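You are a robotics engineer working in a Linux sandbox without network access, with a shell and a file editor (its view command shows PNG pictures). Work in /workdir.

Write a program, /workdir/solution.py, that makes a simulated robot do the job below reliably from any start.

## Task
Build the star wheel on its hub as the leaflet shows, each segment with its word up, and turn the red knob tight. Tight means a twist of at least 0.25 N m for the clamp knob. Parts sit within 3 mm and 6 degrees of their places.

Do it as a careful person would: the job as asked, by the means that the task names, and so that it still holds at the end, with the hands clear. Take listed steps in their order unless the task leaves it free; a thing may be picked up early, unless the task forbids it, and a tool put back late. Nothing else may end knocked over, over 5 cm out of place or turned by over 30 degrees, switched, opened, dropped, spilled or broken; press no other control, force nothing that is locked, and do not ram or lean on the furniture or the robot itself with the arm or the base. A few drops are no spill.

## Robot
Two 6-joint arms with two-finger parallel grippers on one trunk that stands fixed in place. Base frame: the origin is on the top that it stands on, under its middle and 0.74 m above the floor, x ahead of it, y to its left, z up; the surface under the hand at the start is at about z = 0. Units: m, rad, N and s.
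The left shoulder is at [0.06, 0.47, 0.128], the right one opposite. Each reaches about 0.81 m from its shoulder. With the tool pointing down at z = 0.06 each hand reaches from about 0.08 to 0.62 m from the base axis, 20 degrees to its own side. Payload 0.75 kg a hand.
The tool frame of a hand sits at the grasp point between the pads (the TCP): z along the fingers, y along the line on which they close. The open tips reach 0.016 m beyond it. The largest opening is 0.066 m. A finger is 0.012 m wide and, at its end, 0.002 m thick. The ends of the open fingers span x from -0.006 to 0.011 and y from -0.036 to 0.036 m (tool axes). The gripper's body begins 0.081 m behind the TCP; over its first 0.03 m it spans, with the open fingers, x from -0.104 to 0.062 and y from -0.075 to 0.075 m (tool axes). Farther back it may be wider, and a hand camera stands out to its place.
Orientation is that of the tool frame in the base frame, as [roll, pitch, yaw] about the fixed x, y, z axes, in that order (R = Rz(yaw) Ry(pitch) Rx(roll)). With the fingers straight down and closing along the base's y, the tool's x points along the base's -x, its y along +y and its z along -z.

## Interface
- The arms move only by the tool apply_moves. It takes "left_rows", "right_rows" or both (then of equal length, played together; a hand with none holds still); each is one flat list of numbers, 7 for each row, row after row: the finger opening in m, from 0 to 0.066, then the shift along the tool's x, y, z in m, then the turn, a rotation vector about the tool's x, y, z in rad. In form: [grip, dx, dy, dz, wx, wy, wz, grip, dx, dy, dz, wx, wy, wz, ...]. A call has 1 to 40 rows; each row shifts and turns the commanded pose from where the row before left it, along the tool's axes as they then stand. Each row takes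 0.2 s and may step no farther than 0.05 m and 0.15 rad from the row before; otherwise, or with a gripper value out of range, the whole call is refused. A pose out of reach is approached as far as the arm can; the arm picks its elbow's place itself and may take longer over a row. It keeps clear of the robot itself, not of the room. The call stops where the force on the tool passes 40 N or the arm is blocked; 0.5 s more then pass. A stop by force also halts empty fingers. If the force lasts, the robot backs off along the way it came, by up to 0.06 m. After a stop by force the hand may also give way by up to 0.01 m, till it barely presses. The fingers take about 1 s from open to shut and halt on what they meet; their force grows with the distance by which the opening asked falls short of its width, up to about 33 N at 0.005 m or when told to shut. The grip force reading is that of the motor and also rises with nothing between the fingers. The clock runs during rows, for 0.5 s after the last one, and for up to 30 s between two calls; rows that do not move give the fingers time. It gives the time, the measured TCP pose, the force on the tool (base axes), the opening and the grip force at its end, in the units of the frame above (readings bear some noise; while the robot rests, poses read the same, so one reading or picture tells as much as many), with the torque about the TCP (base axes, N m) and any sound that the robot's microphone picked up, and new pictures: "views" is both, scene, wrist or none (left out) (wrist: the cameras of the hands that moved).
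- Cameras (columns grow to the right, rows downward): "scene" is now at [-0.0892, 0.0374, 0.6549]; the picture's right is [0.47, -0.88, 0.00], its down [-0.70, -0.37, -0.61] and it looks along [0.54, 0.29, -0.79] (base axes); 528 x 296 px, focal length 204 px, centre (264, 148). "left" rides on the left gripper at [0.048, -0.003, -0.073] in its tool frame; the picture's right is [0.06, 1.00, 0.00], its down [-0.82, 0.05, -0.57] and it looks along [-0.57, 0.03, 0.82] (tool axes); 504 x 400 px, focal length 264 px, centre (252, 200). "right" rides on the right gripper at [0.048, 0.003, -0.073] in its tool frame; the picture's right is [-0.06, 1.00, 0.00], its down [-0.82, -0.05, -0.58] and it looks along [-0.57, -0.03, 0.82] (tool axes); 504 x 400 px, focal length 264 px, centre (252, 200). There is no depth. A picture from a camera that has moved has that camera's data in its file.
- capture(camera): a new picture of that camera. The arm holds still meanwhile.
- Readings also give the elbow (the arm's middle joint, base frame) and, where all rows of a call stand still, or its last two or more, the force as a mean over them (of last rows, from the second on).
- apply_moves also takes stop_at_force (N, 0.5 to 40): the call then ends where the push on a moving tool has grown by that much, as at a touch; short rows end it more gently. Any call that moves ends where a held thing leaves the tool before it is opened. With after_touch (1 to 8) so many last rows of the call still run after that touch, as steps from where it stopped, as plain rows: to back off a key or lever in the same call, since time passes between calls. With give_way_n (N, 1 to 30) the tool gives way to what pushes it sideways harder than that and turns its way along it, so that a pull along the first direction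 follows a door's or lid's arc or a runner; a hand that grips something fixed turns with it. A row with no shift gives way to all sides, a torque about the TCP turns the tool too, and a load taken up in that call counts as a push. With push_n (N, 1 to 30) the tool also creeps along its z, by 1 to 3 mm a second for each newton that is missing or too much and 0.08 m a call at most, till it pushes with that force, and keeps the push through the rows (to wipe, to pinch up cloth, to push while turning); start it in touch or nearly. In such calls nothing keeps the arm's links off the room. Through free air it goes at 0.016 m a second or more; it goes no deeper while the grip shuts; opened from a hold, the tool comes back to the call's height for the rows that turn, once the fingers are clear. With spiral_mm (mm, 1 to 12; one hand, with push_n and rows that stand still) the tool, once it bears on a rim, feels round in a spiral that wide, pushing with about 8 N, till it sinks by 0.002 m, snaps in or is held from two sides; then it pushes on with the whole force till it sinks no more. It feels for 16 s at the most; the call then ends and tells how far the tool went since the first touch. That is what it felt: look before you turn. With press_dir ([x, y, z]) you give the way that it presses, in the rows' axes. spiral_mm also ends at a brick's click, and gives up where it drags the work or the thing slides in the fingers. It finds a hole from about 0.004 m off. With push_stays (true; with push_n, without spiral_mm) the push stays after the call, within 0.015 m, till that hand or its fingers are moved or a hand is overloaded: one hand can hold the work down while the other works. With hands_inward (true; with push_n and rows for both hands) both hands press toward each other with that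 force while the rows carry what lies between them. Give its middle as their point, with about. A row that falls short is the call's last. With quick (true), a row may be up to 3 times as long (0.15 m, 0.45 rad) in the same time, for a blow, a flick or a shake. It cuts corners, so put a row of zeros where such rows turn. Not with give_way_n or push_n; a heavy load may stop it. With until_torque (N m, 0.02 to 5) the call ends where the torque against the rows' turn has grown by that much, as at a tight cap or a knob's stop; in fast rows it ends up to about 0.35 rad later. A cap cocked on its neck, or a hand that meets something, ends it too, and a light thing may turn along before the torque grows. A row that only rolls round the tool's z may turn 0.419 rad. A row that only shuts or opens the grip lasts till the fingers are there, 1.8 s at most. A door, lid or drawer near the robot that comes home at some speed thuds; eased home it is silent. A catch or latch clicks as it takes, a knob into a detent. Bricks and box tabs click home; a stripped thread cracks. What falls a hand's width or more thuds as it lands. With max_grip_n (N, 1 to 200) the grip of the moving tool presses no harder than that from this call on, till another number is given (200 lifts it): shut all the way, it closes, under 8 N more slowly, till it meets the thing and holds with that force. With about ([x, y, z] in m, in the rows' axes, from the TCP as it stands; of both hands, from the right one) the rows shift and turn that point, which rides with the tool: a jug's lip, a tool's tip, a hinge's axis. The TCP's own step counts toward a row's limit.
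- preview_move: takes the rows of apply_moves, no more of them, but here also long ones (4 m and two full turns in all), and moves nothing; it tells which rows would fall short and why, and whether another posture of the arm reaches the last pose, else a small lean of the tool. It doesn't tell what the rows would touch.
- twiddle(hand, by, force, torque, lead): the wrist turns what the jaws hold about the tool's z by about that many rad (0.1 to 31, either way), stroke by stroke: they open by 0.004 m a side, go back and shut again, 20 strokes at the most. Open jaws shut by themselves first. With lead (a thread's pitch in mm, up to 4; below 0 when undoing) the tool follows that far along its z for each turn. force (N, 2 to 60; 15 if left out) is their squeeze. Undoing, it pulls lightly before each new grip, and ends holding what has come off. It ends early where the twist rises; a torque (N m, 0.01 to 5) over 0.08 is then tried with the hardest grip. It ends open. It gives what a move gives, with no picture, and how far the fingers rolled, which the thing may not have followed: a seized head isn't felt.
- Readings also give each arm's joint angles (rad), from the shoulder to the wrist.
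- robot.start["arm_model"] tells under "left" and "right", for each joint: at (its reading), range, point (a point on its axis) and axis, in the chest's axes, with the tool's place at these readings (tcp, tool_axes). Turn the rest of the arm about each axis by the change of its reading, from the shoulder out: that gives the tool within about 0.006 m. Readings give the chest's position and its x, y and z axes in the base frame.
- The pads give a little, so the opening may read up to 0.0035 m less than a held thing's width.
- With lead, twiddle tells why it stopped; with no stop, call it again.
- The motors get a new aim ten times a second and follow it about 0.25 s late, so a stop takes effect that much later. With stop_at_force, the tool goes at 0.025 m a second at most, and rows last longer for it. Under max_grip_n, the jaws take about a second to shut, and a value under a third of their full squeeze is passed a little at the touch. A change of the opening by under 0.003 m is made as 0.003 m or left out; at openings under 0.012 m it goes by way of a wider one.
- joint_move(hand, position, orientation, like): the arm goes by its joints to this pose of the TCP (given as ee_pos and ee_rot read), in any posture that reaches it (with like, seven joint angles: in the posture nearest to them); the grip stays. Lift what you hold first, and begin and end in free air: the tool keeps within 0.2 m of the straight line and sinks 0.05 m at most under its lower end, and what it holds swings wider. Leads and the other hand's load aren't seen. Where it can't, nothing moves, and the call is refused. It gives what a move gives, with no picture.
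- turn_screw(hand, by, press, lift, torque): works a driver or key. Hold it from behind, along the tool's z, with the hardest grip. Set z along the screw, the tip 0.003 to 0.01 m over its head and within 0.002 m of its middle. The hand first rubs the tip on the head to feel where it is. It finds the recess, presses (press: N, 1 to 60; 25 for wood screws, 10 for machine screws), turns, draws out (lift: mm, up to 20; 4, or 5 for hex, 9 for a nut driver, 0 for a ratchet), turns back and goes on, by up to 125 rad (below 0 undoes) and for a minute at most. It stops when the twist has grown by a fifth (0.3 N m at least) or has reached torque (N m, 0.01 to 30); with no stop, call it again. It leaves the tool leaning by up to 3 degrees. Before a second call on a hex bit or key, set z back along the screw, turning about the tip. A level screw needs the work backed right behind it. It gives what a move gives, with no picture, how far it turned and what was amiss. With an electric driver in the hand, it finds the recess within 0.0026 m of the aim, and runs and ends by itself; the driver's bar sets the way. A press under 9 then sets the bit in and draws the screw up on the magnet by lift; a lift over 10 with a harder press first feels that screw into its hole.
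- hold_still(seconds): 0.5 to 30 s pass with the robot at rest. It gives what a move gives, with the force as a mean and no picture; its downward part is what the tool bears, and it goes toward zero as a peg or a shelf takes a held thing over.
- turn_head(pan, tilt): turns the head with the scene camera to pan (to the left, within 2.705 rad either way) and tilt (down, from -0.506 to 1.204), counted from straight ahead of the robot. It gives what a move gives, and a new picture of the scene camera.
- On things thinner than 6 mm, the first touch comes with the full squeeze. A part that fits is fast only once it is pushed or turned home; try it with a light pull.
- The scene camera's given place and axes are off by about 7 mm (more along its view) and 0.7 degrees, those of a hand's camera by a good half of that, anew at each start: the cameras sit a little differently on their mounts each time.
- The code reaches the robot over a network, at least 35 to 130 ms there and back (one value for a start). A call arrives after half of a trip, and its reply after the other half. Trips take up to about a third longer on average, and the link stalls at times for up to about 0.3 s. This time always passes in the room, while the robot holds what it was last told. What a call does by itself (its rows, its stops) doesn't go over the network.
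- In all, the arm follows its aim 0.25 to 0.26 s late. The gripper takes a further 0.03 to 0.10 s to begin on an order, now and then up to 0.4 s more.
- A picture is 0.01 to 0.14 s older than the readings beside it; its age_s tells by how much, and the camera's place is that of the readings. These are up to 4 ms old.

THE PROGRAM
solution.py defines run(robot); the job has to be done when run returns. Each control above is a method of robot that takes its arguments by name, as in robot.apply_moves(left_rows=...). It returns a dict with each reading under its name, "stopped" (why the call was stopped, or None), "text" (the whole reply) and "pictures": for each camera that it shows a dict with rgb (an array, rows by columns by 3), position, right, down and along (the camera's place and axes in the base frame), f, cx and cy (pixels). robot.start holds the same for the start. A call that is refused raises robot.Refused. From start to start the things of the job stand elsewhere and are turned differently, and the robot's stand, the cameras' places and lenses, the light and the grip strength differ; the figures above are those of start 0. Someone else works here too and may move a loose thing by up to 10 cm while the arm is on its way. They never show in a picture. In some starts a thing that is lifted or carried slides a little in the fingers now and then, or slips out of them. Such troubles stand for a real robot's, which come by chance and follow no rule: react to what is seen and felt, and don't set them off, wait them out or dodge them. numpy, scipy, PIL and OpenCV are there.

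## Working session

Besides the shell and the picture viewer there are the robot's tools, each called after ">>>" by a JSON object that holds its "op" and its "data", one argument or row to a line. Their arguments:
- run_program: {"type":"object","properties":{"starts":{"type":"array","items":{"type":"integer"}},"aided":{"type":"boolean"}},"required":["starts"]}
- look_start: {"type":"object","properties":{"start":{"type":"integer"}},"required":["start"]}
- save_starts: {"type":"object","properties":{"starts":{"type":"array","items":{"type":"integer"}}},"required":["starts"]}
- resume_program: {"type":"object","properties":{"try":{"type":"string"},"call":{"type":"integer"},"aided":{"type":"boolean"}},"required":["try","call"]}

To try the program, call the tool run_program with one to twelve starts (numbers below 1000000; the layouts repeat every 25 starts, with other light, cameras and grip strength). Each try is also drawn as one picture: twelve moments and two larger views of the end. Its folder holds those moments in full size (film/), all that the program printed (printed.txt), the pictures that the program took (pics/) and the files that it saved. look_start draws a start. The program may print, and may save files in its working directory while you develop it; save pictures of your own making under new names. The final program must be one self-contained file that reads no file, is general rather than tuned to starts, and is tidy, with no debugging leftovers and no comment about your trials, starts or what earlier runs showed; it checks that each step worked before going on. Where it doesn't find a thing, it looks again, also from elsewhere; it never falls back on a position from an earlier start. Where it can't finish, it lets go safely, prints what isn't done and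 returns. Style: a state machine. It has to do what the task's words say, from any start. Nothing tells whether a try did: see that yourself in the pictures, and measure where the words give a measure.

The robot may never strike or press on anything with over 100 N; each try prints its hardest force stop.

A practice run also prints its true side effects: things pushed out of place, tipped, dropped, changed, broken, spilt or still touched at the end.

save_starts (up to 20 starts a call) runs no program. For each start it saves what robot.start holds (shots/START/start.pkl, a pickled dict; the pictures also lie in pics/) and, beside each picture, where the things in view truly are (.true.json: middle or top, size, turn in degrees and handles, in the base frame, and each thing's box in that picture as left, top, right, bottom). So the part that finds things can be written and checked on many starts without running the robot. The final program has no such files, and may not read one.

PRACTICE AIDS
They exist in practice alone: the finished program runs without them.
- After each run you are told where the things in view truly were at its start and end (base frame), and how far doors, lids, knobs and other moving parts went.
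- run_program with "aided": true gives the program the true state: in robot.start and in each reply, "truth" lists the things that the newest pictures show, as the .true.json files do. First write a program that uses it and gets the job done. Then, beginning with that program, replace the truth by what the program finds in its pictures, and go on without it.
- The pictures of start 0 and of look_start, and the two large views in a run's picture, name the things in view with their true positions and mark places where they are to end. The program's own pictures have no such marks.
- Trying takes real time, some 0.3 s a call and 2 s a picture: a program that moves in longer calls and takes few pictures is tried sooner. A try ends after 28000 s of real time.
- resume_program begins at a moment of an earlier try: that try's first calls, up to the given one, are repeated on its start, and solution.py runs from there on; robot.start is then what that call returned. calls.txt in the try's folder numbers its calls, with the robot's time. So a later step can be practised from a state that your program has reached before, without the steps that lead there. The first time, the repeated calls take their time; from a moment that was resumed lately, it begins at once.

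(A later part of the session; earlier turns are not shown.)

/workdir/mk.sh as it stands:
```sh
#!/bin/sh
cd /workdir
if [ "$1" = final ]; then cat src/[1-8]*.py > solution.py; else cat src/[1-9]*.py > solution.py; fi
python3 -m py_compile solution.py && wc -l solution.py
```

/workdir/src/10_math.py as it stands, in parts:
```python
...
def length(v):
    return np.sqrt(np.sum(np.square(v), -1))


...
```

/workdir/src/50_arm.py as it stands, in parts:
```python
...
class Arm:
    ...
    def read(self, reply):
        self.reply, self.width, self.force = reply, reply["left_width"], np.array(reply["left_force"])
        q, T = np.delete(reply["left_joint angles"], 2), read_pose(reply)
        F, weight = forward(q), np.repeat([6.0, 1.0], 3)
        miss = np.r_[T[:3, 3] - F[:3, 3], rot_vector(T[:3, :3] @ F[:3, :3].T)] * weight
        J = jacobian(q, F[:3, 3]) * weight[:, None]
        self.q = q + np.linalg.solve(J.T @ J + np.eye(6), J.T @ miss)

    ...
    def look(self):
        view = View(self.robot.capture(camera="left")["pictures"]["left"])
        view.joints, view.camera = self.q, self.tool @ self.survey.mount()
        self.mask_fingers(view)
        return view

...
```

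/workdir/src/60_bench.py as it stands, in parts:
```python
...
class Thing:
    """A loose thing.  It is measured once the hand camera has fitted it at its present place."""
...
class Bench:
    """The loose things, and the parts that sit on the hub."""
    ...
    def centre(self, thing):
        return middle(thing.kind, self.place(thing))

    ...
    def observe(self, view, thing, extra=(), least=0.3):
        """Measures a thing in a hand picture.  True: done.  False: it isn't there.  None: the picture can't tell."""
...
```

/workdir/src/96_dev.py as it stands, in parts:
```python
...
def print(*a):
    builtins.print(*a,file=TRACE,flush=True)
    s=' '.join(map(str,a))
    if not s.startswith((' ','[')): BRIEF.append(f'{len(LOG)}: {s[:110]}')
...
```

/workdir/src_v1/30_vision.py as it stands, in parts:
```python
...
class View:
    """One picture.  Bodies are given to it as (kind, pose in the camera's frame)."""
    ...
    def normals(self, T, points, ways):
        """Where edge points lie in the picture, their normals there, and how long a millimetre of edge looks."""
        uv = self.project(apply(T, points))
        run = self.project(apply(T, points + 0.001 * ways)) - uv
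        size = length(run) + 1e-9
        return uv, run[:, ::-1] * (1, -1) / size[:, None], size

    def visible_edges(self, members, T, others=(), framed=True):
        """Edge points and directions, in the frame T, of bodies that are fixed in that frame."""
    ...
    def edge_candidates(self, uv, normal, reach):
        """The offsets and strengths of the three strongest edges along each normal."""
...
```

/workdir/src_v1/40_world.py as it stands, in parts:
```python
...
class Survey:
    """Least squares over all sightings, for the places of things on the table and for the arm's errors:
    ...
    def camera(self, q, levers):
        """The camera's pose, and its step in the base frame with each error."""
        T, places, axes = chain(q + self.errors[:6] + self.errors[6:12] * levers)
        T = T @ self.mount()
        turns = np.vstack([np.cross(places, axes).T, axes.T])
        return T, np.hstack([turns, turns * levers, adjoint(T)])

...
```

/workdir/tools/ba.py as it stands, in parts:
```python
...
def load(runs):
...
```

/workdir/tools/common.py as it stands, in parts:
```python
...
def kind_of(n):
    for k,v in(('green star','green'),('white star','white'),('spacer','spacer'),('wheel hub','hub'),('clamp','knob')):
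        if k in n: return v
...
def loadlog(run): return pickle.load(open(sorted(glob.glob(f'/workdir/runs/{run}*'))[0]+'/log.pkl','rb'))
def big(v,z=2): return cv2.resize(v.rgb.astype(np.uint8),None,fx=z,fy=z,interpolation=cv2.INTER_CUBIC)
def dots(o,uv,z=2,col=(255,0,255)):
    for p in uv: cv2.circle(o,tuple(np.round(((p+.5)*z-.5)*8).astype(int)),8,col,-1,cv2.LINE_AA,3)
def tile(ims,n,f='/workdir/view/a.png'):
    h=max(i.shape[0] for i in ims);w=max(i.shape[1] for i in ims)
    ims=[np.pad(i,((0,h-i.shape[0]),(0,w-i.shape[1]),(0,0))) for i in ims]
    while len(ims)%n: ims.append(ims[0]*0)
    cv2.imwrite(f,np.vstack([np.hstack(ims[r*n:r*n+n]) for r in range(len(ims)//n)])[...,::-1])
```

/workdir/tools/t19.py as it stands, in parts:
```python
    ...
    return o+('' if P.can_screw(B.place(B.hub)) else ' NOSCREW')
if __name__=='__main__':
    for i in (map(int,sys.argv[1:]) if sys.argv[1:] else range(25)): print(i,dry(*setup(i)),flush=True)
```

```bash
cd /workdir && cat src/80_job.py src/95_debug.py src/96_dev.py tools/common.py tools/ed.py
```

```text
# ---------------------------------------------------------------- the job

State = enum.Enum("State", "PREPARE CHOOSE SEARCH INSPECT CALIBRATE REACH GRASP DRAG PARK INSERT VERIFY "
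                           "SCREW TIGHTEN FINISH RECOVER GIVE_UP DONE")
REST = np.array([0.0, -0.55, 1.45, 0.0, 1.9, 0.0])
SAFE_HEIGHT = 0.125
TIGHT, ENOUGH = 0.4, 0.32
NAMES = {"hub": "hub", "green": "green segment", "spacer": "spacer", "white": "white segment", "knob": "knob"}


class Job:
    """The state machine.  Each state has a method of its name, which returns the next state."""
    MOST_STEPS, MOST_TROUBLES, MOST_SEARCHES = 300, 25, 8

    def __init__(self, robot):
        self.robot, self.survey, self.room = robot, Survey(), Room()
        self.arm, self.bench = Arm(robot, self.survey), Bench(self.survey)
        self.scene, self.hand = Scene(self.arm, self.bench, self.room), Hand(self.arm, self.bench, self.room)
        self.planner = Planner(self.hand)
        self.views = self.searches = self.troubles = 0
        self.calibrated = self.tight = False
        self.empty_spots, self.free_twists = [], []
        self.move = self.next_place = self.released = self.knob = None

    def run(self):
        state = State.PREPARE
        for step in itertools.count():
            if state is State.DONE:
                return
            if step > self.MOST_STEPS or self.troubles > self.MOST_TROUBLES:
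                state = State.GIVE_UP
            try:
                state = getattr(self, state.name.lower())()
            except (Trouble, self.robot.Refused) as trouble:
                print(f"{state.name}: {trouble}")
                self.troubles += 1
                state = State.RECOVER

    def prepare(self):
        """Takes both arms out of the scene camera's way and finds the furniture."""
        if self.robot.start["right_ee_pos"][1] > -0.35:
            self.robot.joint_move(hand="right", position=[0.3, -0.47, 0.25], orientation=[PI, 0.0, PI])
        self.robot.turn_head(pan=0.5, tilt=0.92)
        self.scene.find_furniture(self.scene.look())
        self.hand.travel(REST)
        self.scene.find_furniture(self.scene.look())
        return State.CHOOSE

    def choose(self):
        bench, planner = self.bench, self.planner
        kind = bench.next_kind()
        if self.room.wall is None:
            return State.PREPARE
        if any(not thing.measured for thing in bench.things):
            return State.INSPECT
        if not self.missing():
            self.searches = 0
        elif self.searches < self.MOST_SEARCHES:
            return State.SEARCH
        if self.hand.kind:
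            fits = self.hand.kind == kind and self.next_place is None and bench.hub and planner.slot_for_load() is not None
            return State.INSERT if fits else State.PARK
        if bench.hub is None:
            return State.GIVE_UP
        if not self.calibrated:
            return State.CALIBRATE
        if self.released:
            return State.VERIFY
        if kind is None:
            return State.FINISH if self.tight else State.SCREW
        self.move = planner.next_move(kind)
        return State.REACH if self.move.thing else State.GIVE_UP

    # ------------------------------------------------------------ finding things

    def missing(self):
        lacking = {kind: self.bench.count_missing(kind) - (kind == self.hand.kind) for kind in NEEDED}
        if self.released:
            lacking[self.released[0]] -= 1
        return {kind: count for kind, count in lacking.items() if count > 0}

    def search(self):
        """Looks for missing things: by the scene camera, and by turns from above with the hand camera."""
        self.searches += 1
        if self.searches % 4 == 0:
            self.empty_spots.clear()
        self.hand.rise(SAFE_HEIGHT)
        self.hand.travel(REST)
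        if not self.note_spots(self.scene.look()):
            for waist in (0.1, 0.55, 1.0, 1.4):
                self.hand.travel(np.array([waist, -0.45 + 0.25 * (self.searches % 2), 1.55, 0.0, 2.0, 0.0]))
                if self.note_spots(self.arm.look()):
                    break
        return State.CHOOSE

    def note_spots(self, view):
        known = len(self.bench.things)
        kinds = ["hub"] if self.bench.seated and "hub" in self.missing() else list(self.missing())
        for kind, xy in self.scene.spots(view, kinds):
            if kind in self.missing() and not any(kind == k and length(xy - spot) < 0.025 for k, spot in self.empty_spots):
                self.bench.add_spot(kind, xy)
        return len(self.bench.things) > known

    def study(self, thing):
        """Measures a thing and those round it, each time from another side, which also calibrates the arm."""
        self.views += 1
        yaw = heading(self.bench.centre(thing) - SHOULDER) + (-1.3, 0, 1.3)[self.views % 3]
        found, view = self.hand.look_at(thing, hand_pose((0, 0, 0), yaw, 0.25 * (self.views % 2)))
        for other in self.bench.things:
            if other is not thing:
                self.bench.observe(view, other, self.hand.carried(self.arm.tool))
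        return found

    def inspect(self):
        """Measures a thing that is known only roughly, or forgets it if it isn't there."""
        bench = self.bench
        thing = min((thing for thing in bench.things if not thing.measured),
                    key=lambda thing: (thing.kind != "green", -bench.centre(thing)[1]))
        spot = (thing.kind, bench.centre(thing)[:2])
        try:
            self.study(thing) or self.study(thing)
        finally:
            if not thing.measured or bench.is_double(thing):
                bench.things.remove(thing)
                self.empty_spots.append(spot)
        return State.CHOOSE

    def calibrate(self):
        """Looks at the hub from more sides, till the hand camera's seat is known well."""
        for count in range(8):
            if count >= 3 and np.diag(self.survey.covariance)[12:15].max() < 0.0008 ** 2:
                break
            if self.study(self.bench.hub) is False:
                return self.lose(self.bench.hub)
        self.hand.travel(REST)
        self.scene.align(self.scene.look())
        self.calibrated = True
        return State.CHOOSE

    def lose(self, *things):
        for thing in things:
            print(f"The {NAMES[thing.kind]} is no longer where it was.")
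            self.bench.things.remove(thing)
        self.hand.rise(SAFE_HEIGHT)
        return State.CHOOSE

    # ------------------------------------------------------------ carrying things

    def reach(self):
        """Brings the fingers just above a thing, and measures it anew on the way."""
        (_, thing, grip, _), arm, bench, hand = self.move, self.arm, self.bench, self.hand
        thing.tried.append(grip)
        arm.grip = OPEN
        if hand.look_at(thing, bench.place(thing) @ grip.tool)[0] is False:
            return self.lose(thing)
        vanished = self.scene.vanished()
        if vanished:
            return self.lose(*vanished)
        tool = bench.place(thing) @ grip.tool
        if not self.planner.can_take(tool, grip.opening, bench.bodies(thing), 0.002):
            return State.CHOOSE
        above = max(solid.z1 for solid in SOLIDS[thing.kind]) - apply(tool, finger_points(grip.opening))[:, 2].min()
        arm.grip = grip.opening
        hand.go(moved(tool, dz=above + 0.028))
        hand.shift(moved(tool, dz=above + 0.006), 0.008)
        if bench.observe(arm.look(), thing, least=0.1) is False:
            return self.lose(thing)
        if length((bench.place(thing) @ grip.tool - tool)[:3, 3]) > 0.005:
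            hand.rise(SAFE_HEIGHT)
            return State.CHOOSE
        arm.settle(moved(bench.place(thing) @ grip.tool, dz=above + 0.004), within=0.001)
        return State.GRASP if grip.width else State.DRAG

    def grasp(self):
        (_, thing, grip, place), arm, hand = self.move, self.arm, self.hand
        tool = self.bench.place(thing) @ grip.tool
        if hand.shift(tool, 0.004, stop_at_force=15):
            raise Trouble("the fingers met something on their way down")
        arm.settle(tool, within=0.0012, tries=3)
        hand.take(thing.kind, grip)
        self.bench.things.remove(thing)
        self.next_place = place
        if hand.shift(moved(arm.tool, dz=0.045), 0.01):
            raise Trouble("lifting was stopped")
        hand.check_load(arm.look())
        return State.CHOOSE

    def drag(self):
        """Slides a flat part to where the hand can take it."""
        (_, thing, grip, place), arm, hand = self.move, self.arm, self.hand
        hand.shift(self.bench.place(thing) @ grip.tool, 0.002, stop_at_force=10)
        thing.measured, thing.fetched = False, True
        self.bench.renew(thing, place)
        stop = hand.shift(arm.tool, bearing=8) or hand.shift(place @ grip.tool, 0.008, bearing=8)
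        print("    drag", arm.force)
        arm.relax()
        if stop or hand.shift(moved(arm.tool, dz=0.045), 0.01):
            raise Trouble("dragging was stopped")
        return State.CHOOSE

    def park(self):
        """Puts down what the hand holds, where it can be taken better."""
        hand, kind = self.hand, self.hand.kind
        held = self.arm.tool @ hand.load
        near = flat(*held[:2, 3], heading(held[:, 0])) if self.next_place is None else self.next_place
        place, tool = self.planner.place_for_load(near)
        hand.go(moved(tool, dz=0.04))
        hand.check_load(self.arm.look())
        tool = moved(tool, *(middle(kind, place) - middle(kind, tool @ hand.load)))
        hand.shift(moved(tool, dz=0.006), 0.008, stop_at_force=12)
        hand.shift(tool, 0.003, stop_at_force=8)
        hand.release(hand.grip.opening)
        self.next_place = None
        thing = self.bench.add(kind, place)
        thing.measured = thing.fetched = True
        hand.shift(moved(self.arm.tool, dz=0.05), 0.01)
        return State.CHOOSE

    # ------------------------------------------------------------ putting parts on the hub

    def insert(self):
        bench, hand, kind = self.bench, self.hand, self.hand.kind
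        fitting = Fitting(hand, self.planner.slot_for_load())
        found, view = hand.look_at(bench.hub, fitting.tool(0.1))
        hand.check_load(view)
        if found is False:
            return self.lose(bench.hub)
        fitting.slot = self.planner.slot_for_load()
        if fitting.slot is None:
            return State.PARK
        hand.go(fitting.tool(ENTRY[kind] + HOVER))
        for offset in Fitting.OFFSETS:
            hand.shift(fitting.tool(ENTRY[kind] + 0.006), 0.008)
            view = self.arm.look()
            hand.check_load(view)
            if bench.observe(view, bench.hub, hand.carried(self.arm.tool), least=0.1) is False:
                return self.lose(bench.hub)
            if not fitting.is_near():
                hand.rise(SAFE_HEIGHT)
                return State.CHOOSE
            self.released = (kind, fitting.slot)
            if fitting.enter(offset):
                fitting.slide_down()
                hand.release(min(OPEN, self.arm.width + SLACK[kind]))
                hand.rise(SAFE_HEIGHT)
                return State.VERIFY
        self.next_place = flat(*(self.arm.tool @ hand.load)[:2, 3], 0)
        raise Trouble(f"the {NAMES[kind]} doesn't go onto the hub")

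    def verify(self):
        """Checks that the part that was let go sits in its place, and presses it down if it hangs on the pins."""
        bench, (kind, slot) = self.bench, self.released
        self.arm.grip = OPEN
        bench.renew(bench.hub)
        for turn in (0, 0.8, -0.8):
            bench.seated.append(self.released)
            try:
                found, view = self.hand.look_at(bench.hub, pose(rot_z(turn)) @ self.arm.tool)
            finally:
                bench.seated.pop()
            if not (found or bench.observe(view, bench.hub)):
                continue
            seen = bench.height_on_hub(view, kind, KNOB_TURNS if kind == "knob" else [slot])
            print("    seen", seen)
            if seen and (kind == "knob" or seen[0] < SEAT[kind] + 0.002):
                bench.seated.append(self.released)
                self.released = None
                return State.CHOOSE
            if seen:
                self.troubles += 1
                Fitting(self.hand, slot).press_home(kind, seen[0])
                return State.CHOOSE
        if found is False and self.scene.vanished():
            return self.lose(*self.scene.vanished())
        print(f"The {NAMES[kind]} isn't on the hub.")
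        self.released = None
        return State.CHOOSE

    # ------------------------------------------------------------ the knob

    def measure_knob(self):
        """The knob's height and slot on the thread; None if the hub or the knob isn't seen."""
        for turn in (0, 0.8, -0.8):
            yaw = heading(self.bench.centre(self.bench.hub) - SHOULDER) + turn
            self.bench.renew(self.bench.hub)
            found, view = self.hand.look_at(self.bench.hub, hand_pose((0, 0, 0), yaw))
            seen = found and self.bench.height_on_hub(view, "knob", KNOB_TURNS)
            print("    knob", found, seen)
            if seen:
                return seen
        if not found:
            self.lose(self.bench.hub)
        else:
            self.bench.seated.pop()
        return None

    def screw(self):
        """Turns the knob down its thread, stroke by stroke, till the twist rises."""
        seen = self.measure_knob()
        if seen is None:
            return State.CHOOSE
        self.knob = KnobTurner(self.hand, *seen)
        self.knob.approach()
        for _ in range(int((seen[0] - SEAT["knob"]) / THREAD_PITCH * 1.5) + 3):
            self.knob.grasp()
            stopped = self.knob.stroke()
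            twist = None if stopped else self.arm.twist()
            print("    stroke", self.knob.height, stopped, twist, self.arm.force)
            if stopped or twist > self.friction() + 0.2:
                return State.TIGHTEN
            self.free_twists.append(twist)
        raise Trouble("the knob doesn't get tight")

    def friction(self):
        """What the wrist's own friction adds to the twist."""
        return float(np.clip(np.median(self.free_twists), 0, 0.2)) if self.free_twists else 0.08

    def tighten(self):
        """Bears down, so that the hub stays put on the mat, and turns on in small steps."""
        self.knob.grasp()
        twists = []
        for _ in range(30):
            self.arm.roll(0.04)
            twists.append(self.arm.twist() - self.friction())
            if twists[-1] > TIGHT or (len(twists) > 5 and min(twists[-5:]) > ENOUGH):
                self.tight = True
                break
        print("    twists", np.round(twists, 2))
        self.knob.let_go()
        self.hand.rise(SAFE_HEIGHT + 0.01)
        self.troubles += not self.tight
        return State.CHOOSE

    def finish(self):
        """Checks that the knob is down on the wheel, and takes the hand away."""
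        seen = self.measure_knob()
        if seen is None:
            return State.CHOOSE
        if seen[0] > SEAT["knob"] + 0.002:
            self.tight = False
            raise Trouble("the knob isn't down on the wheel")
        self.hand.travel(REST)
        print("The star wheel is built and its knob is tight.")
        return State.DONE

    # ------------------------------------------------------------ when things go wrong

    def recover(self):
        """Finds out whether the hand still holds its part, and takes it up into the open."""
        arm, hand = self.arm, self.hand
        if "out of reach" in arm.reply["text"]:
            self.room.guard = min(self.room.guard + 0.005, 0.02)
        arm.read(self.robot.hold_still(seconds=1.0))
        arm.relax()
        if hand.holds():
            self.released = None
        elif arm.grip == 0:
            self.next_place = None
            hand.release(min(OPEN, max(arm.width + 0.01, 0.03)))
        hand.rise(SAFE_HEIGHT)
        return State.CHOOSE

    def give_up(self):
        """Puts down what is held, takes the hand away and tells what isn't done."""
        steps = [self.park] * self.hand.holds() + [self.hand.put_down_here, lambda: self.hand.rise(SAFE_HEIGHT),
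                                                   lambda: self.hand.travel(REST)]
        for step in steps if self.room.wall is not None else ():
            try:
                step()
            except (Trouble, self.robot.Refused) as trouble:
                print(f"GIVE_UP: {trouble}")
        for kind in SEAT:
            if self.bench.count_seated(kind) < NEEDED[kind]:
                print(f"Not done: {NEEDED[kind] - self.bench.count_seated(kind)} x {NAMES[kind]} not on the hub.")
        if not self.tight:
            print("Not done: the knob isn't tight.")
        return State.DONE


def run(robot):
    Job(robot).run()

import pickle, time
np.set_printoptions(precision=4, suppress=True, linewidth=200)
LOG = []
class Logged:
    def __init__(s, robot): s._r = robot; s.start = robot.start; s.Refused = robot.Refused; LOG.append(('start', {}, robot.start))
    def __getattr__(s, name):
        f = getattr(s._r, name)
        def g(**kw):
            r = f(**kw); LOG.append((name, kw, r)); return r
        return g
def kind_of(n):
    for k,v in(('green star','green'),('white star','white'),('spacer','spacer'),('wheel hub','hub'),('clamp','knob')):
        if k in n: return v
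def truepose(t):
    k=kind_of(t['name']);y=np.radians(t['yaw']-(0 if k=='knob' else 90));off={'green':.0411,'white':.0411,'spacer':.0306}.get(k,0)
    return flat(t['centre'][0]-off*np.cos(y),t['centre'][1]-off*np.sin(y),y,t['foot_top_z'][0])
def extra(r): return [l for l in r['text'].split('\n') if not l.startswith(('clock','left_','right_','chest','head','left joints allow','right joints allow','taken','stops so'))]
def latest_truth():
    for n,kw,r in LOG[::-1]:
        if r.get('truth'): return [(kind_of(t['name']),t['centre'],t['yaw'],t['tilt']) for t in r['truth'] if kind_of(t['name'])]
    return []
import builtins, copy
TRACE=open('trace.txt','w');BRIEF=[];FAILS=[]
def print(*a):
    builtins.print(*a,file=TRACE,flush=True)
    s=' '.join(map(str,a))
    if not s.startswith((' ','[')): BRIEF.append(f'{len(LOG)}: {s[:110]}')
def trace(job):
    for st in State:
        name=st.name.lower()
        if hasattr(job,name):
            def g(f=getattr(job,name),st=st):
                t0=time.process_time();n0=len(LOG)
                try:
                    r=f();return r
                finally:
                    if st is not State.CHOOSE or time.process_time()-t0>1.5:
                        x=''
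                        if st.name in ('GRASP','DRAG'): x=f'{job.move.thing.kind} cost {job.move.cost:.2f} fetch {job.move.place is not None} w {job.arm.width} slide {None if job.hand.kind is None else (to_step(job.hand.grip.tool@job.hand.load)*1000).round(0)}'
                        if st in (State.INSPECT,State.SEARCH): x=' '.join(t.kind[0].upper() if t.measured else t.kind[0] for t in job.bench.things)
                        if st is State.CALIBRATE: x=f'{(np.sqrt(np.diag(job.survey.covariance)[12:15])*1000).round(1)} {(job.survey.errors*1000).round(0)} doubt {job.room.doubt}'
                        print(f"[{n0}] t={job.arm.reply['clock']:.0f} cpu={time.process_time()-t0:.1f} {st.name} {x}")
            setattr(job,name,g)
    observe=job.bench.observe
    def watched(view,thing,*a,**k):
        S,B=job.survey,job.bench
        snap=(len(LOG)-1,S.errors.copy(),list(S.places),list(S.sightings),S.covariance.copy(),[dict(vars(t),tried=[]) for t in B.things],list(B.seated),B.things.index(thing),view.joints,view.free,a,k)
        r=observe(view,thing,*a,**k)
        if r is False: FAILS.append(snap);print('    observe failed',len(FAILS)-1,len(LOG)-1,thing.kind,snap[5][snap[7]]['measured'])
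        return r
    job.bench.observe=watched
def run(robot):
    robot=Logged(robot);job=Job(robot);trace(job)
    try: job.run()
    finally:
        for i,(n,kw,r) in enumerate(LOG):
            e=[l for l in extra(r) if l and n!='start' and 'torque grew' not in l and 'changed by as much' not in l]
            if e: print('  note',i,n,e)
        builtins.print('\n'.join(BRIEF[:6]+BRIEF[6:][-4:]))
        pickle.dump(LOG,open('log.pkl','wb'))
        pickle.dump(FAILS,open('fails.pkl','wb'))
        pickle.dump((job.survey.errors,job.survey.places,job.bench.seated),open('state.pkl','wb'))
import glob,pickle,json,sys,time,os
def _load(parts):
    for f in sorted(glob.glob('/workdir/src/*.py')):
        if int(os.path.basename(f)[:2])<=parts: exec(compile(open(f).read(),f,'exec'),globals())
_load(int(os.environ.get('UPTO',89)))
np.set_printoptions(precision=4,suppress=True,linewidth=200)
def kind_of(n):
    for k,v in(('green star','green'),('white star','white'),('spacer','spacer'),('wheel hub','hub'),('clamp','knob')):
        if k in n: return v
def truepose(t):
    k=kind_of(t['name']);y=np.radians(t['yaw']-(0 if k=='knob' else 90));off={'green':.0411,'white':.0411,'spacer':.0306}.get(k,0)
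    return flat(t['centre'][0]-off*np.cos(y),t['centre'][1]-off*np.sin(y),y,t['foot_top_z'][0])
def readT(r): return pose(Rotation.from_euler('xyz',r['left_ee_rot']).as_matrix(),r['left_ee_pos'])
def loadlog(run): return pickle.load(open(sorted(glob.glob(f'/workdir/runs/{run}*'))[0]+'/log.pkl','rb'))
def big(v,z=2): return cv2.resize(v.rgb.astype(np.uint8),None,fx=z,fy=z,interpolation=cv2.INTER_CUBIC)
def dots(o,uv,z=2,col=(255,0,255)):
    for p in uv: cv2.circle(o,tuple(np.round(((p+.5)*z-.5)*8).astype(int)),8,col,-1,cv2.LINE_AA,3)
def tile(ims,n,f='/workdir/view/a.png'):
    h=max(i.shape[0] for i in ims);w=max(i.shape[1] for i in ims)
    ims=[np.pad(i,((0,h-i.shape[0]),(0,w-i.shape[1]),(0,0))) for i in ims]
    while len(ims)%n: ims.append(ims[0]*0)
    cv2.imwrite(f,np.vstack([np.hstack(ims[r*n:r*n+n]) for r in range(len(ims)//n)])[...,::-1])
def sub(f,a,b):
    f='/workdir/src/'+f;s=open(f).read();assert s.count(a)==1,(f,a,s.count(a));open(f,'w').write(s.replace(a,b))
def between(f,a,b,new):
    f='/workdir/src/'+f;s=open(f).read();assert s.count(a)==1,(f,a,s.count(a));i=s.index(a);j=len(s) if b is None else s.index(b,i+1);open(f,'w').write(s[:i]+new+s[j:])
```

```bash
cd /workdir && ./mk.sh && ls runs | tail -8
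```

```text
1942 solution.py
016_start16
017_start16
018_start0
018_start16
018_start9
019_start0
019_start24
019_start4
```

>>> {"op": "run_program", "data": {
  "starts": [1,2,3,5,6,7],
  "aided": true
}}

```text
start 1: the program ran to its end; ended at 214 s after 131 calls; force stops 1, the hardest at 46 N; side effects: none; picture: runs/020_start1/film.png
truly, at the start (base frame, m): star wheel hub middle [0.473, 0.271, 0.046], turned 118.0 degrees; green star segment middle [0.202, 0.491, 0.007], turned -106.0 degrees; spacer block middle [0.167, 0.222, 0.014], turned -118.0 degrees; white star segment middle [0.203, 0.099, 0.006], turned -170.0 degrees; green star segment middle [0.3, 0.293, 0.007], turned -95.0 degrees; spacer block middle [0.419, 0.386, 0.014], turned -31.0 degrees; white star segment middle [0.362, 0.001, 0.006], turned -77.0 degrees; green star segment middle [0.405, 0.49, 0.007], turned -20.0 degrees; spacer block middle [0.176, 0.329, 0.014], turned -166.0 degrees; white star segment middle [0.491, -0.017, 0.006], turned 82.0 degrees; clamp knob middle [0.391, 0.147, 0.018], turned 101.0 degrees; solenoid coil middle [0.396, -0.268, 0.015], turned -90.0 degrees; valve island leaflet middle [0.666, -0.452, 0.133], turned -90.0 degrees; blue valve middle [0.292, -0.268, 0.013], turned -90.0 degrees; fittings block middle [0.432, -0.698, 0.01], turned -90.0 degrees; solenoid coil middle [0.396, -0.208, 0.015], turned -90.0 degrees
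truly, at the end (base frame, m): star wheel hub middle [0.473, 0.271, 0.046], turned 118.0 degrees; green star segment middle [0.202, 0.491, 0.007], turned -106.0 degrees; spacer block middle [0.167, 0.222, 0.014], turned -118.0 degrees; white star segment middle [0.203, 0.099, 0.006], turned -170.0 degrees; green star segment middle [0.3, 0.293, 0.007], turned -95.0 degrees; spacer block middle [0.419, 0.386, 0.014], turned -31.0 degrees; white star segment middle [0.362, 0.001, 0.006], turned -77.0 degrees; green star segment middle [0.541, 0.326, 0.007], turned -93.0 degrees; spacer block middle [0.176, 0.329, 0.014], turned -166.0 degrees; white star segment middle [0.491, -0.017, 0.006], turned 82.0 degrees; clamp knob middle [0.391, 0.147, 0.018], turned 101.0 degrees; solenoid coil middle [0.396, -0.268, 0.015], turned -90.0 degrees; valve island leaflet middle [0.666, -0.452, 0.133], turned -90.0 degrees; blue valve middle [0.292, -0.268, 0.013], turned -90.0 degrees; fittings block middle [0.432, -0.698, 0.01], turned -90.0 degrees; solenoid coil middle [0.396, -0.208, 0.015], turned -90.0 degrees
55: The hub is no longer where it was.
70: SEARCH: a move ended early: stopped in row 4 (left hand): the arm was blocked; the commanded pose is now the m
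105: SEARCH: a move ended early: stopped in row 4 (left hand): the arm was blocked (upper arm on something outside)
132: Not done: 3 x green segment not on the hub.
132: Not done: 3 x spacer not on the hub.
132: Not done: 3 x white segment not on the hub.
132: Not done: 1 x knob not on the hub.
132: Not done: the knob isn't tight.

start 2: the program ran to its end; ended at 739 s after 567 calls; force stops 0; side effects: none; picture: runs/020_start2/film.png
truly, at the start (base frame, m): star wheel hub middle [0.306, 0.22, 0.046], turned -110.0 degrees; green star segment middle [0.287, 0.525, 0.007], turned -7.0 degrees; spacer block middle [0.204, 0.212, 0.014], turned -85.0 degrees; white star segment middle [0.138, -0.02, 0.006], turned 84.0 degrees; green star segment middle [0.043, 0.18, 0.007], turned -69.0 degrees; spacer block middle [0.175, 0.109, 0.014], turned -70.0 degrees; white star segment middle [0.272, -0.003, 0.006], turned -67.0 degrees; green star segment middle [0.321, 0.403, 0.007], turned -157.0 degrees; spacer block middle [0.434, 0.204, 0.014], turned -94.0 degrees; white star segment middle [0.395, 0.015, 0.006], turned -96.0 degrees; clamp knob middle [0.194, 0.389, 0.018], turned 112.0 degrees; valve island leaflet middle [0.566, -0.452, 0.133], turned -90.0 degrees; solenoid coil middle [0.296, -0.268, 0.015], turned -90.0 degrees; fittings block middle [0.332, -0.698, 0.01], turned -90.0 degrees; solenoid coil middle [0.296, -0.208, 0.015], turned -90.0 degrees; blue valve middle [0.192, -0.268, 0.013], turned -90.0 degrees
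truly, at the end (base frame, m): star wheel hub middle [0.305, 0.22, 0.046], turned -106.0 degrees; green star segment middle [0.266, 0.231, 0.029], turned -106.0 degrees; white star segment middle [0.335, 0.248, 0.07], turned 134.0 degrees; green star segment middle [0.315, 0.18, 0.029], turned 14.0 degrees; white star segment middle [0.315, 0.18, 0.07], turned 14.0 degrees; green star segment middle [0.335, 0.249, 0.029], turned 134.0 degrees; white star segment middle [0.266, 0.231, 0.07], turned -106.0 degrees; clamp knob middle [0.305, 0.22, 0.094], turned 24.0 degrees; valve island leaflet middle [0.566, -0.452, 0.133], turned -90.0 degrees; solenoid coil middle [0.296, -0.268, 0.015], turned -90.0 degrees; fittings block middle [0.332, -0.698, 0.01], turned -90.0 degrees; solenoid coil middle [0.296, -0.208, 0.015], turned -90.0 degrees; blue valve middle [0.192, -0.268, 0.013], turned -90.0 degrees; red valve middle [0.192, -0.208, 0.013], turned -90.0 degrees; solenoid coil middle [0.296, -0.148, 0.015], turned -90.0 degrees; green valve middle [0.192, -0.148, 0.013], turned -90.0 degrees
568: The star wheel is built and its knob is tight.

start 3: the program ran to its end; ended at 758 s after 566 calls; force stops 0; side effects: none; picture: runs/020_start3/film.png
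truly, at the start (base frame, m): star wheel hub middle [0.349, 0.173, 0.046], turned 113.0 degrees; green star segment middle [0.265, 0.49, 0.007], turned 79.0 degrees; spacer block middle [0.186, 0.198, 0.014], turned -28.0 degrees; white star segment middle [0.195, 0.087, 0.006], turned 170.0 degrees; green star segment middle [0.384, 0.427, 0.007], turned 88.0 degrees; spacer block middle [0.277, 0.296, 0.014], turned 12.0 degrees; white star segment middle [0.354, -0.001, 0.006], turned -86.0 degrees; green star segment middle [0.505, 0.432, 0.007], turned 109.0 degrees; spacer block middle [0.427, 0.306, 0.014], turned 163.0 degrees; white star segment middle [0.484, -0.029, 0.006], turned -99.0 degrees; clamp knob middle [0.525, 0.227, 0.018], turned 93.0 degrees; solenoid coil middle [0.396, -0.268, 0.015], turned -90.0 degrees; valve island leaflet middle [0.666, -0.452, 0.133], turned -90.0 degrees; blue valve middle [0.292, -0.268, 0.013], turned -90.0 degrees; fittings block middle [0.432, -0.698, 0.01], turned -90.0 degrees; pressure gauge middle [0.46, -0.733, 0.039], turned -90.0 degrees
truly, at the end (base frame, m): star wheel hub middle [0.348, 0.173, 0.046], turned 119.0 degrees; green star segment middle [0.347, 0.132, 0.029], turned -1.0 degrees; white star segment middle [0.313, 0.195, 0.07], turned -121.0 degrees; green star segment middle [0.312, 0.194, 0.029], turned -121.0 degrees; white star segment middle [0.347, 0.132, 0.07], turned -1.0 degrees; green star segment middle [0.384, 0.193, 0.029], turned 119.0 degrees; white star segment middle [0.384, 0.193, 0.07], turned 119.0 degrees; clamp knob middle [0.348, 0.173, 0.094], turned 54.0 degrees; solenoid coil middle [0.396, -0.268, 0.015], turned -90.0 degrees; valve island leaflet middle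 [0.666, -0.452, 0.133], turned -90.0 degrees; blue valve middle [0.292, -0.268, 0.013], turned -90.0 degrees; fittings block middle [0.432, -0.698, 0.01], turned -90.0 degrees; pressure gauge middle [0.46, -0.733, 0.039], turned -90.0 degrees; solenoid coil middle [0.396, -0.208, 0.015], turned -90.0 degrees; red valve middle [0.292, -0.208, 0.013], turned -90.0 degrees; solenoid coil middle [0.396, -0.148, 0.015], turned -90.0 degrees
567: The star wheel is built and its knob is tight.

start 5: the program ran to its end; ended at 759 s after 587 calls; force stops 0; side effects: none; picture: runs/020_start5/film.png
truly, at the start (base frame, m): star wheel hub middle [0.305, 0.245, 0.046], turned -98.0 degrees; green star segment middle [0.227, 0.48, 0.007], turned -172.0 degrees; spacer block middle [0.187, 0.26, 0.014], turned 119.0 degrees; white star segment middle [0.263, 0.084, 0.006], turned 85.0 degrees; green star segment middle [0.384, 0.397, 0.007], turned -94.0 degrees; spacer block middle [0.276, 0.361, 0.014], turned -99.0 degrees; white star segment middle [0.358, -0.015, 0.006], turned -84.0 degrees; green star segment middle [0.488, 0.491, 0.007], turned 106.0 degrees; spacer block middle [0.466, 0.121, 0.014], turned -41.0 degrees; white star segment middle [0.475, 0.0, 0.006], turned -89.0 degrees; clamp knob middle [0.513, 0.25, 0.018], turned 100.0 degrees; solenoid coil middle [0.396, -0.268, 0.015], turned -90.0 degrees; valve island leaflet middle [0.666, -0.452, 0.133], turned -90.0 degrees; blue valve middle [0.292, -0.268, 0.013], turned -90.0 degrees; fittings block middle [0.432, -0.698, 0.01], turned -90.0 degrees; pressure gauge middle [0.46, -0.733, 0.039], turned -90.0 degrees
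truly, at the end (base frame, m): star wheel hub middle [0.306, 0.245, 0.046], turned -93.0 degrees; green star segment middle [0.325, 0.209, 0.029], turned 27.0 degrees; white star segment middle [0.328, 0.279, 0.07], turned 147.0 degrees; green star segment middle [0.328, 0.279, 0.029], turned 147.0 degrees; white star segment middle [0.266, 0.246, 0.07], turned -92.0 degrees; green star segment middle [0.265, 0.247, 0.029], turned -93.0 degrees; white star segment middle [0.325, 0.209, 0.07], turned 27.0 degrees; clamp knob middle [0.306, 0.245, 0.094], turned 100.0 degrees; solenoid coil middle [0.396, -0.268, 0.015], turned -90.0 degrees; valve island leaflet middle [0.666, -0.452, 0.133], turned -90.0 degrees; blue valve middle [0.292, -0.268, 0.013], turned -90.0 degrees; fittings block middle [0.432, -0.698, 0.01], turned -90.0 degrees; pressure gauge middle [0.46, -0.733, 0.039], turned -90.0 degrees; solenoid coil middle [0.396, -0.208, 0.015], turned -90.0 degrees; red valve middle [0.292, -0.208, 0.013], turned -90.0 degrees; solenoid coil middle [0.396, -0.148, 0.015], turned -90.0 degrees
48: The hub is no longer where it was.
588: The star wheel is built and its knob is tight.

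start 6: the program ran to its end; ended at 874 s after 642 calls; force stops 0; side effects: none; picture: runs/020_start6/film.png
truly, at the start (base frame, m): star wheel hub middle [0.351, 0.222, 0.046], turned -9.0 degrees; green star segment middle [0.253, 0.435, 0.007], turned 81.0 degrees; spacer block middle [0.227, 0.169, 0.014], turned 175.0 degrees; white star segment middle [0.27, 0.018, 0.006], turned -59.0 degrees; green star segment middle [0.368, 0.392, 0.007], turned -111.0 degrees; spacer block middle [0.186, 0.231, 0.014], turned -21.0 degrees; white star segment middle [0.384, 0.007, 0.006], turned -93.0 degrees; green star segment middle [0.488, 0.449, 0.007], turned -79.0 degrees; spacer block middle [0.483, 0.263, 0.014], turned -169.0 degrees; white star segment middle [0.488, -0.019, 0.006], turned -104.0 degrees; clamp knob middle [0.476, 0.153, 0.018], turned 157.0 degrees; solenoid coil middle [0.396, -0.268, 0.015], turned -90.0 degrees; valve island leaflet middle [0.666, -0.452, 0.133], turned -90.0 degrees; blue valve middle [0.292, -0.268, 0.013], turned -90.0 degrees; fittings block middle [0.432, -0.698, 0.01], turned -90.0 degrees; pressure gauge middle [0.46, -0.733, 0.039], turned -90.0 degrees
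truly, at the end (base frame, m): star wheel hub middle [0.35, 0.223, 0.046], turned -5.0 degrees; green star segment middle [0.346, 0.182, 0.029], turned -6.0 degrees; white star segment middle [0.346, 0.182, 0.07], turned -5.0 degrees; green star segment middle [0.387, 0.24, 0.029], turned 115.0 degrees; white star segment middle [0.317, 0.246, 0.07], turned -125.0 degrees; green star segment middle [0.316, 0.246, 0.029], turned -125.0 degrees; white star segment middle [0.387, 0.24, 0.07], turned 115.0 degrees; clamp knob middle [0.35, 0.223, 0.094], turned 126.0 degrees; solenoid coil middle [0.396, -0.268, 0.015], turned -90.0 degrees; valve island leaflet middle [0.666, -0.452, 0.133], turned -90.0 degrees; blue valve middle [0.292, -0.268, 0.013], turned -90.0 degrees; fittings block middle [0.432, -0.698, 0.01], turned -90.0 degrees; pressure gauge middle [0.46, -0.733, 0.039], turned -90.0 degrees; solenoid coil middle [0.396, -0.208, 0.015], turned -90.0 degrees; red valve middle [0.292, -0.208, 0.013], turned -90.0 degrees; solenoid coil middle [0.396, -0.148, 0.015], turned -90.0 degrees
47: The hub is no longer where it was.
57: The hub is no longer where it was.
68: The hub is no longer where it was.
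80: The hub is no longer where it was.
123: The green segment is no longer where it was.
462: The knob is no longer where it was.
643: The star wheel is built and its knob is tight.

start 7: the program ran to its end; ended at 1028 s after 753 calls; force stops 0; side effects: none; picture: runs/020_start7/film.png
truly, at the start (base frame, m): star wheel hub middle [0.373, 0.199, 0.046], turned -82.0 degrees; green star segment middle [0.205, 0.388, 0.007], turned 164.0 degrees; spacer block middle [0.219, 0.208, 0.014], turned 139.0 degrees; white star segment middle [0.158, -0.005, 0.006], turned 155.0 degrees; green star segment middle [0.356, 0.359, 0.007], turned -107.0 degrees; spacer block middle [0.146, 0.121, 0.014], turned -95.0 degrees; white star segment middle [0.326, 0.036, 0.006], turned -86.0 degrees; green star segment middle [0.491, 0.497, 0.007], turned 103.0 degrees; spacer block middle [0.492, 0.159, 0.014], turned -140.0 degrees; white star segment middle [0.447, 0.038, 0.006], turned -113.0 degrees; clamp knob middle [0.486, 0.38, 0.018], turned 178.0 degrees; solenoid coil middle [0.396, -0.268, 0.015], turned -90.0 degrees; valve island leaflet middle [0.666, -0.452, 0.133], turned -90.0 degrees; blue valve middle [0.292, -0.268, 0.013], turned -90.0 degrees; fittings block middle [0.432, -0.698, 0.01], turned -90.0 degrees; pressure gauge middle [0.46, -0.733, 0.039], turned -90.0 degrees
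truly, at the end (base frame, m): star wheel hub middle [0.374, 0.198, 0.046], turned -79.0 degrees; green star segment middle [0.388, 0.236, 0.029], turned 161.0 degrees; spacer block middle [0.344, 0.192, 0.05], turned -80.0 degrees; white star segment middle [0.388, 0.236, 0.07], turned 161.0 degrees; green star segment middle [0.334, 0.19, 0.029], turned -79.0 degrees; white star segment middle [0.334, 0.191, 0.07], turned -79.0 degrees; white star segment middle [0.401, 0.167, 0.07], turned 41.0 degrees; clamp knob middle [0.374, 0.198, 0.094], turned 113.0 degrees; solenoid coil middle [0.396, -0.268, 0.015], turned -90.0 degrees; valve island leaflet middle [0.666, -0.452, 0.133], turned -90.0 degrees; blue valve middle [0.292, -0.268, 0.013], turned -90.0 degrees; fittings block middle [0.432, -0.698, 0.01], turned -90.0 degrees; pressure gauge middle [0.46, -0.733, 0.039], turned -90.0 degrees; solenoid coil middle [0.396, -0.208, 0.015], turned -90.0 degrees; red valve middle [0.292, -0.208, 0.013], turned -90.0 degrees; solenoid coil middle [0.396, -0.148, 0.015], turned -90.0 degrees
414: The knob is no longer where it was.
425: The knob is no longer where it was.
437: The knob is no longer where it was.
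445: The knob is no longer where it was.
457: The knob is no longer where it was.
465: The knob is no longer where it was.
567: The knob is no longer where it was.
579: The knob is no longer where it was.
591: The knob is no longer where it was.
754: The star wheel is built and its knob is tight.
```

```bash
cd /workdir && cat > tools/fails.py <<'EOF'
exec(open('/workdir/tools/common.py').read())
def restore(run,k,cache={}):
    if run not in cache: cache[run]=(loadlog(run),pickle.load(open(sorted(glob.glob(f'/workdir/runs/{run}*'))[0]+'/fails.pkl','rb')))
    L,F=cache[run]
    i,err,places,sight,cov,things,seated,ti,q,free,a,kw=F[k]
    S=Survey();S.errors=err.copy();S.places=list(places);S.sightings=list(sight);S.covariance=cov.copy()
    B=Bench(S);B.seated=list(seated)
    for t in things:
        x=Thing(t['kind'],t['index']);x.__dict__.update(t);B.things.append(x)
    while 'left' not in (L[i][2].get('pictures') or {}): i-=1
    v=View(L[i][2]['pictures']['left']);v.joints=q;v.free=free
    return i,S,B,v,B.things[ti],a,kw,L
def nfails(run): return len(pickle.load(open(sorted(glob.glob(f'/workdir/runs/{run}*'))[0]+'/fails.pkl','rb')))
if __name__=='__main__':
    ims=[]
    for run in sys.argv[1:]:
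        run,_,ks=run.partition(':')
        for k in (map(int,ks.split(',')) if ks else range(nfails(run))):
            i,S,B,v,t,a,kw,L=restore(run,k)
            fits=[];f0=v.fit
            def fit(m,g,s,o=(),reach=10):
                r=f0(m,g,s,o,reach);fits.append((r,m,o));return r
            v.fit=fit
            was=t.measured;c=B.centre(t)
            r=B.observe(v,t,*a,**kw)
            tr=[x for x in L[i][2].get('truth',[]) if kind_of(x['name'])==t.kind]
            d=min([length(np.array(x['centre'][:2])-c[:2]) for x in tr]+[9])
            print(run,k,i,t.kind,'measured' if was else 'rough',f'truth {d*1000:.0f}mm dist {length(c-v.camera[:3,3]):.2f}',r,[(f.hits,round(f.share,2)) for f,_,_ in fits])
            if ks and fits:
                f,m,o=max(fits,key=lambda x:x[0].share)
                p,w=v.visible_edges(m,f.T,o);uv,n,_=v.normals(f.T,p,w);off,st=v.edge_candidates(uv,n,3)
                hit=np.any((abs(off)<1)&(st>0),1)
                im=big(v,4);dots(im,uv[hit],4,(0,255,0));dots(im,uv[~hit],4,(255,0,255))
                cx,cy=(np.clip(uv.mean(0),(80,70),(424,330))*4).astype(int)
                ims.append(im[cy-280:cy+280,cx-320:cx+320])
    if ims: tile(ims,3)
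EOF
python3 tools/fails.py 020_start1 020_start2 020_start3 020_start5 020_start6 020_start7
```

```text
020_start1 0 12 spacer rough truth 11mm dist 0.28 False [(59, np.float64(1.0))]
020_start1 1 54 hub measured truth 18mm dist 0.18 False [(29, np.float64(0.91)), (16, np.float64(0.55))]
020_start3 0 561 hub measured truth 6mm dist 0.21 False [(203, np.float64(0.42)), (323, np.float64(0.68))]
020_start3 1 563 hub measured truth 6mm dist 0.21 False [(223, np.float64(0.46)), (318, np.float64(0.65))]
020_start5 0 47 hub measured truth 6mm dist 0.19 False [(28, np.float64(0.9)), (13, np.float64(0.25))]
020_start6 0 46 hub measured truth 9mm dist 0.18 False [(23, np.float64(0.61)), (33, np.float64(0.35))]
020_start6 1 56 hub measured truth 9mm dist 0.18 False [(26, np.float64(0.68)), (31, np.float64(0.33))]
020_start6 2 62 spacer measured truth 8mm dist 0.28 False [(29, np.float64(0.76)), (30, np.float64(0.77))]
020_start6 3 67 hub measured truth 9mm dist 0.18 False [(23, np.float64(0.74)), (15, np.float64(0.54))]
020_start6 4 79 hub measured truth 9mm dist 0.18 False [(23, np.float64(0.72)), (19, np.float64(0.66))]
020_start6 5 122 green measured truth 77mm dist 0.12 False [(1, np.float64(0.01)), (23, np.float64(0.17))]
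020_start6 6 461 knob measured truth 8mm dist 0.12 False [(60, np.float64(0.67)), (60, np.float64(0.67))]
020_start6 7 510 hub measured truth 8mm dist 0.25 False [(396, np.float64(0.64)), (394, np.float64(0.64))]
020_start6 8 637 hub measured truth 8mm dist 0.21 False [(320, np.float64(0.66)), (317, np.float64(0.65))]
020_start6 9 639 hub measured truth 8mm dist 0.25 False [(333, np.float64(0.67)), (334, np.float64(0.67))]
020_start7 0 413 knob measured truth 13mm dist 0.11 False [(47, np.float64(0.52)), (61, np.float64(0.67))]
020_start7 1 424 knob measured truth 13mm dist 0.11 False [(53, np.float64(0.59)), (51, np.float64(0.56))]
020_start7 2 436 knob measured truth 13mm dist 0.11 False [(55, np.float64(0.6)), (54, np.float64(0.59))]
020_start7 3 444 knob measured truth 13mm dist 0.14 False [(57, np.float64(0.63)), (60, np.float64(0.66))]
020_start7 4 456 knob measured truth 13mm dist 0.11 False [(51, np.float64(0.56)), (49, np.float64(0.54))]
020_start7 5 464 knob measured truth 13mm dist 0.14 False [(53, np.float64(0.6)), (51, np.float64(0.61))]
020_start7 6 472 knob measured truth 13mm dist 0.14 False [(56, np.float64(0.65)), (48, np.float64(0.63))]
020_start7 7 484 knob measured truth 13mm dist 0.11 False [(49, np.float64(0.54)), (53, np.float64(0.58))]
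020_start7 8 496 knob measured truth 13mm dist 0.12 False [(50, np.float64(0.56)), (55, np.float64(0.6))]
020_start7 9 507 knob measured truth 13mm dist 0.11 False [(60, np.float64(0.67)), (61, np.float64(0.68))]
020_start7 10 519 knob measured truth 13mm dist 0.11 False [(59, np.float64(0.66)), (59, np.float64(0.65))]
020_start7 11 530 knob measured truth 13mm dist 0.12 False [(52, np.float64(0.58)), (51, np.float64(0.57))]
020_start7 12 542 knob measured truth 13mm dist 0.12 False [(56, np.float64(0.62)), (51, np.float64(0.57))]
020_start7 13 554 knob measured truth 13mm dist 0.11 False [(60, np.float64(0.67)), (53, np.float64(0.6))]
020_start7 14 566 knob measured truth 13mm dist 0.12 False [(53, np.float64(0.59)), (54, np.float64(0.59))]
020_start7 15 578 knob measured truth 13mm dist 0.12 False [(56, np.float64(0.62)), (53, np.float64(0.59))]
020_start7 16 590 knob measured truth 13mm dist 0.12 False [(52, np.float64(0.58)), (54, np.float64(0.6))]
```

```bash
cd /workdir && python3 tools/fails.py 020_start7:0,3 020_start6:6,0,8 020_start3:1 >/dev/null
```

```text
(no output)
```

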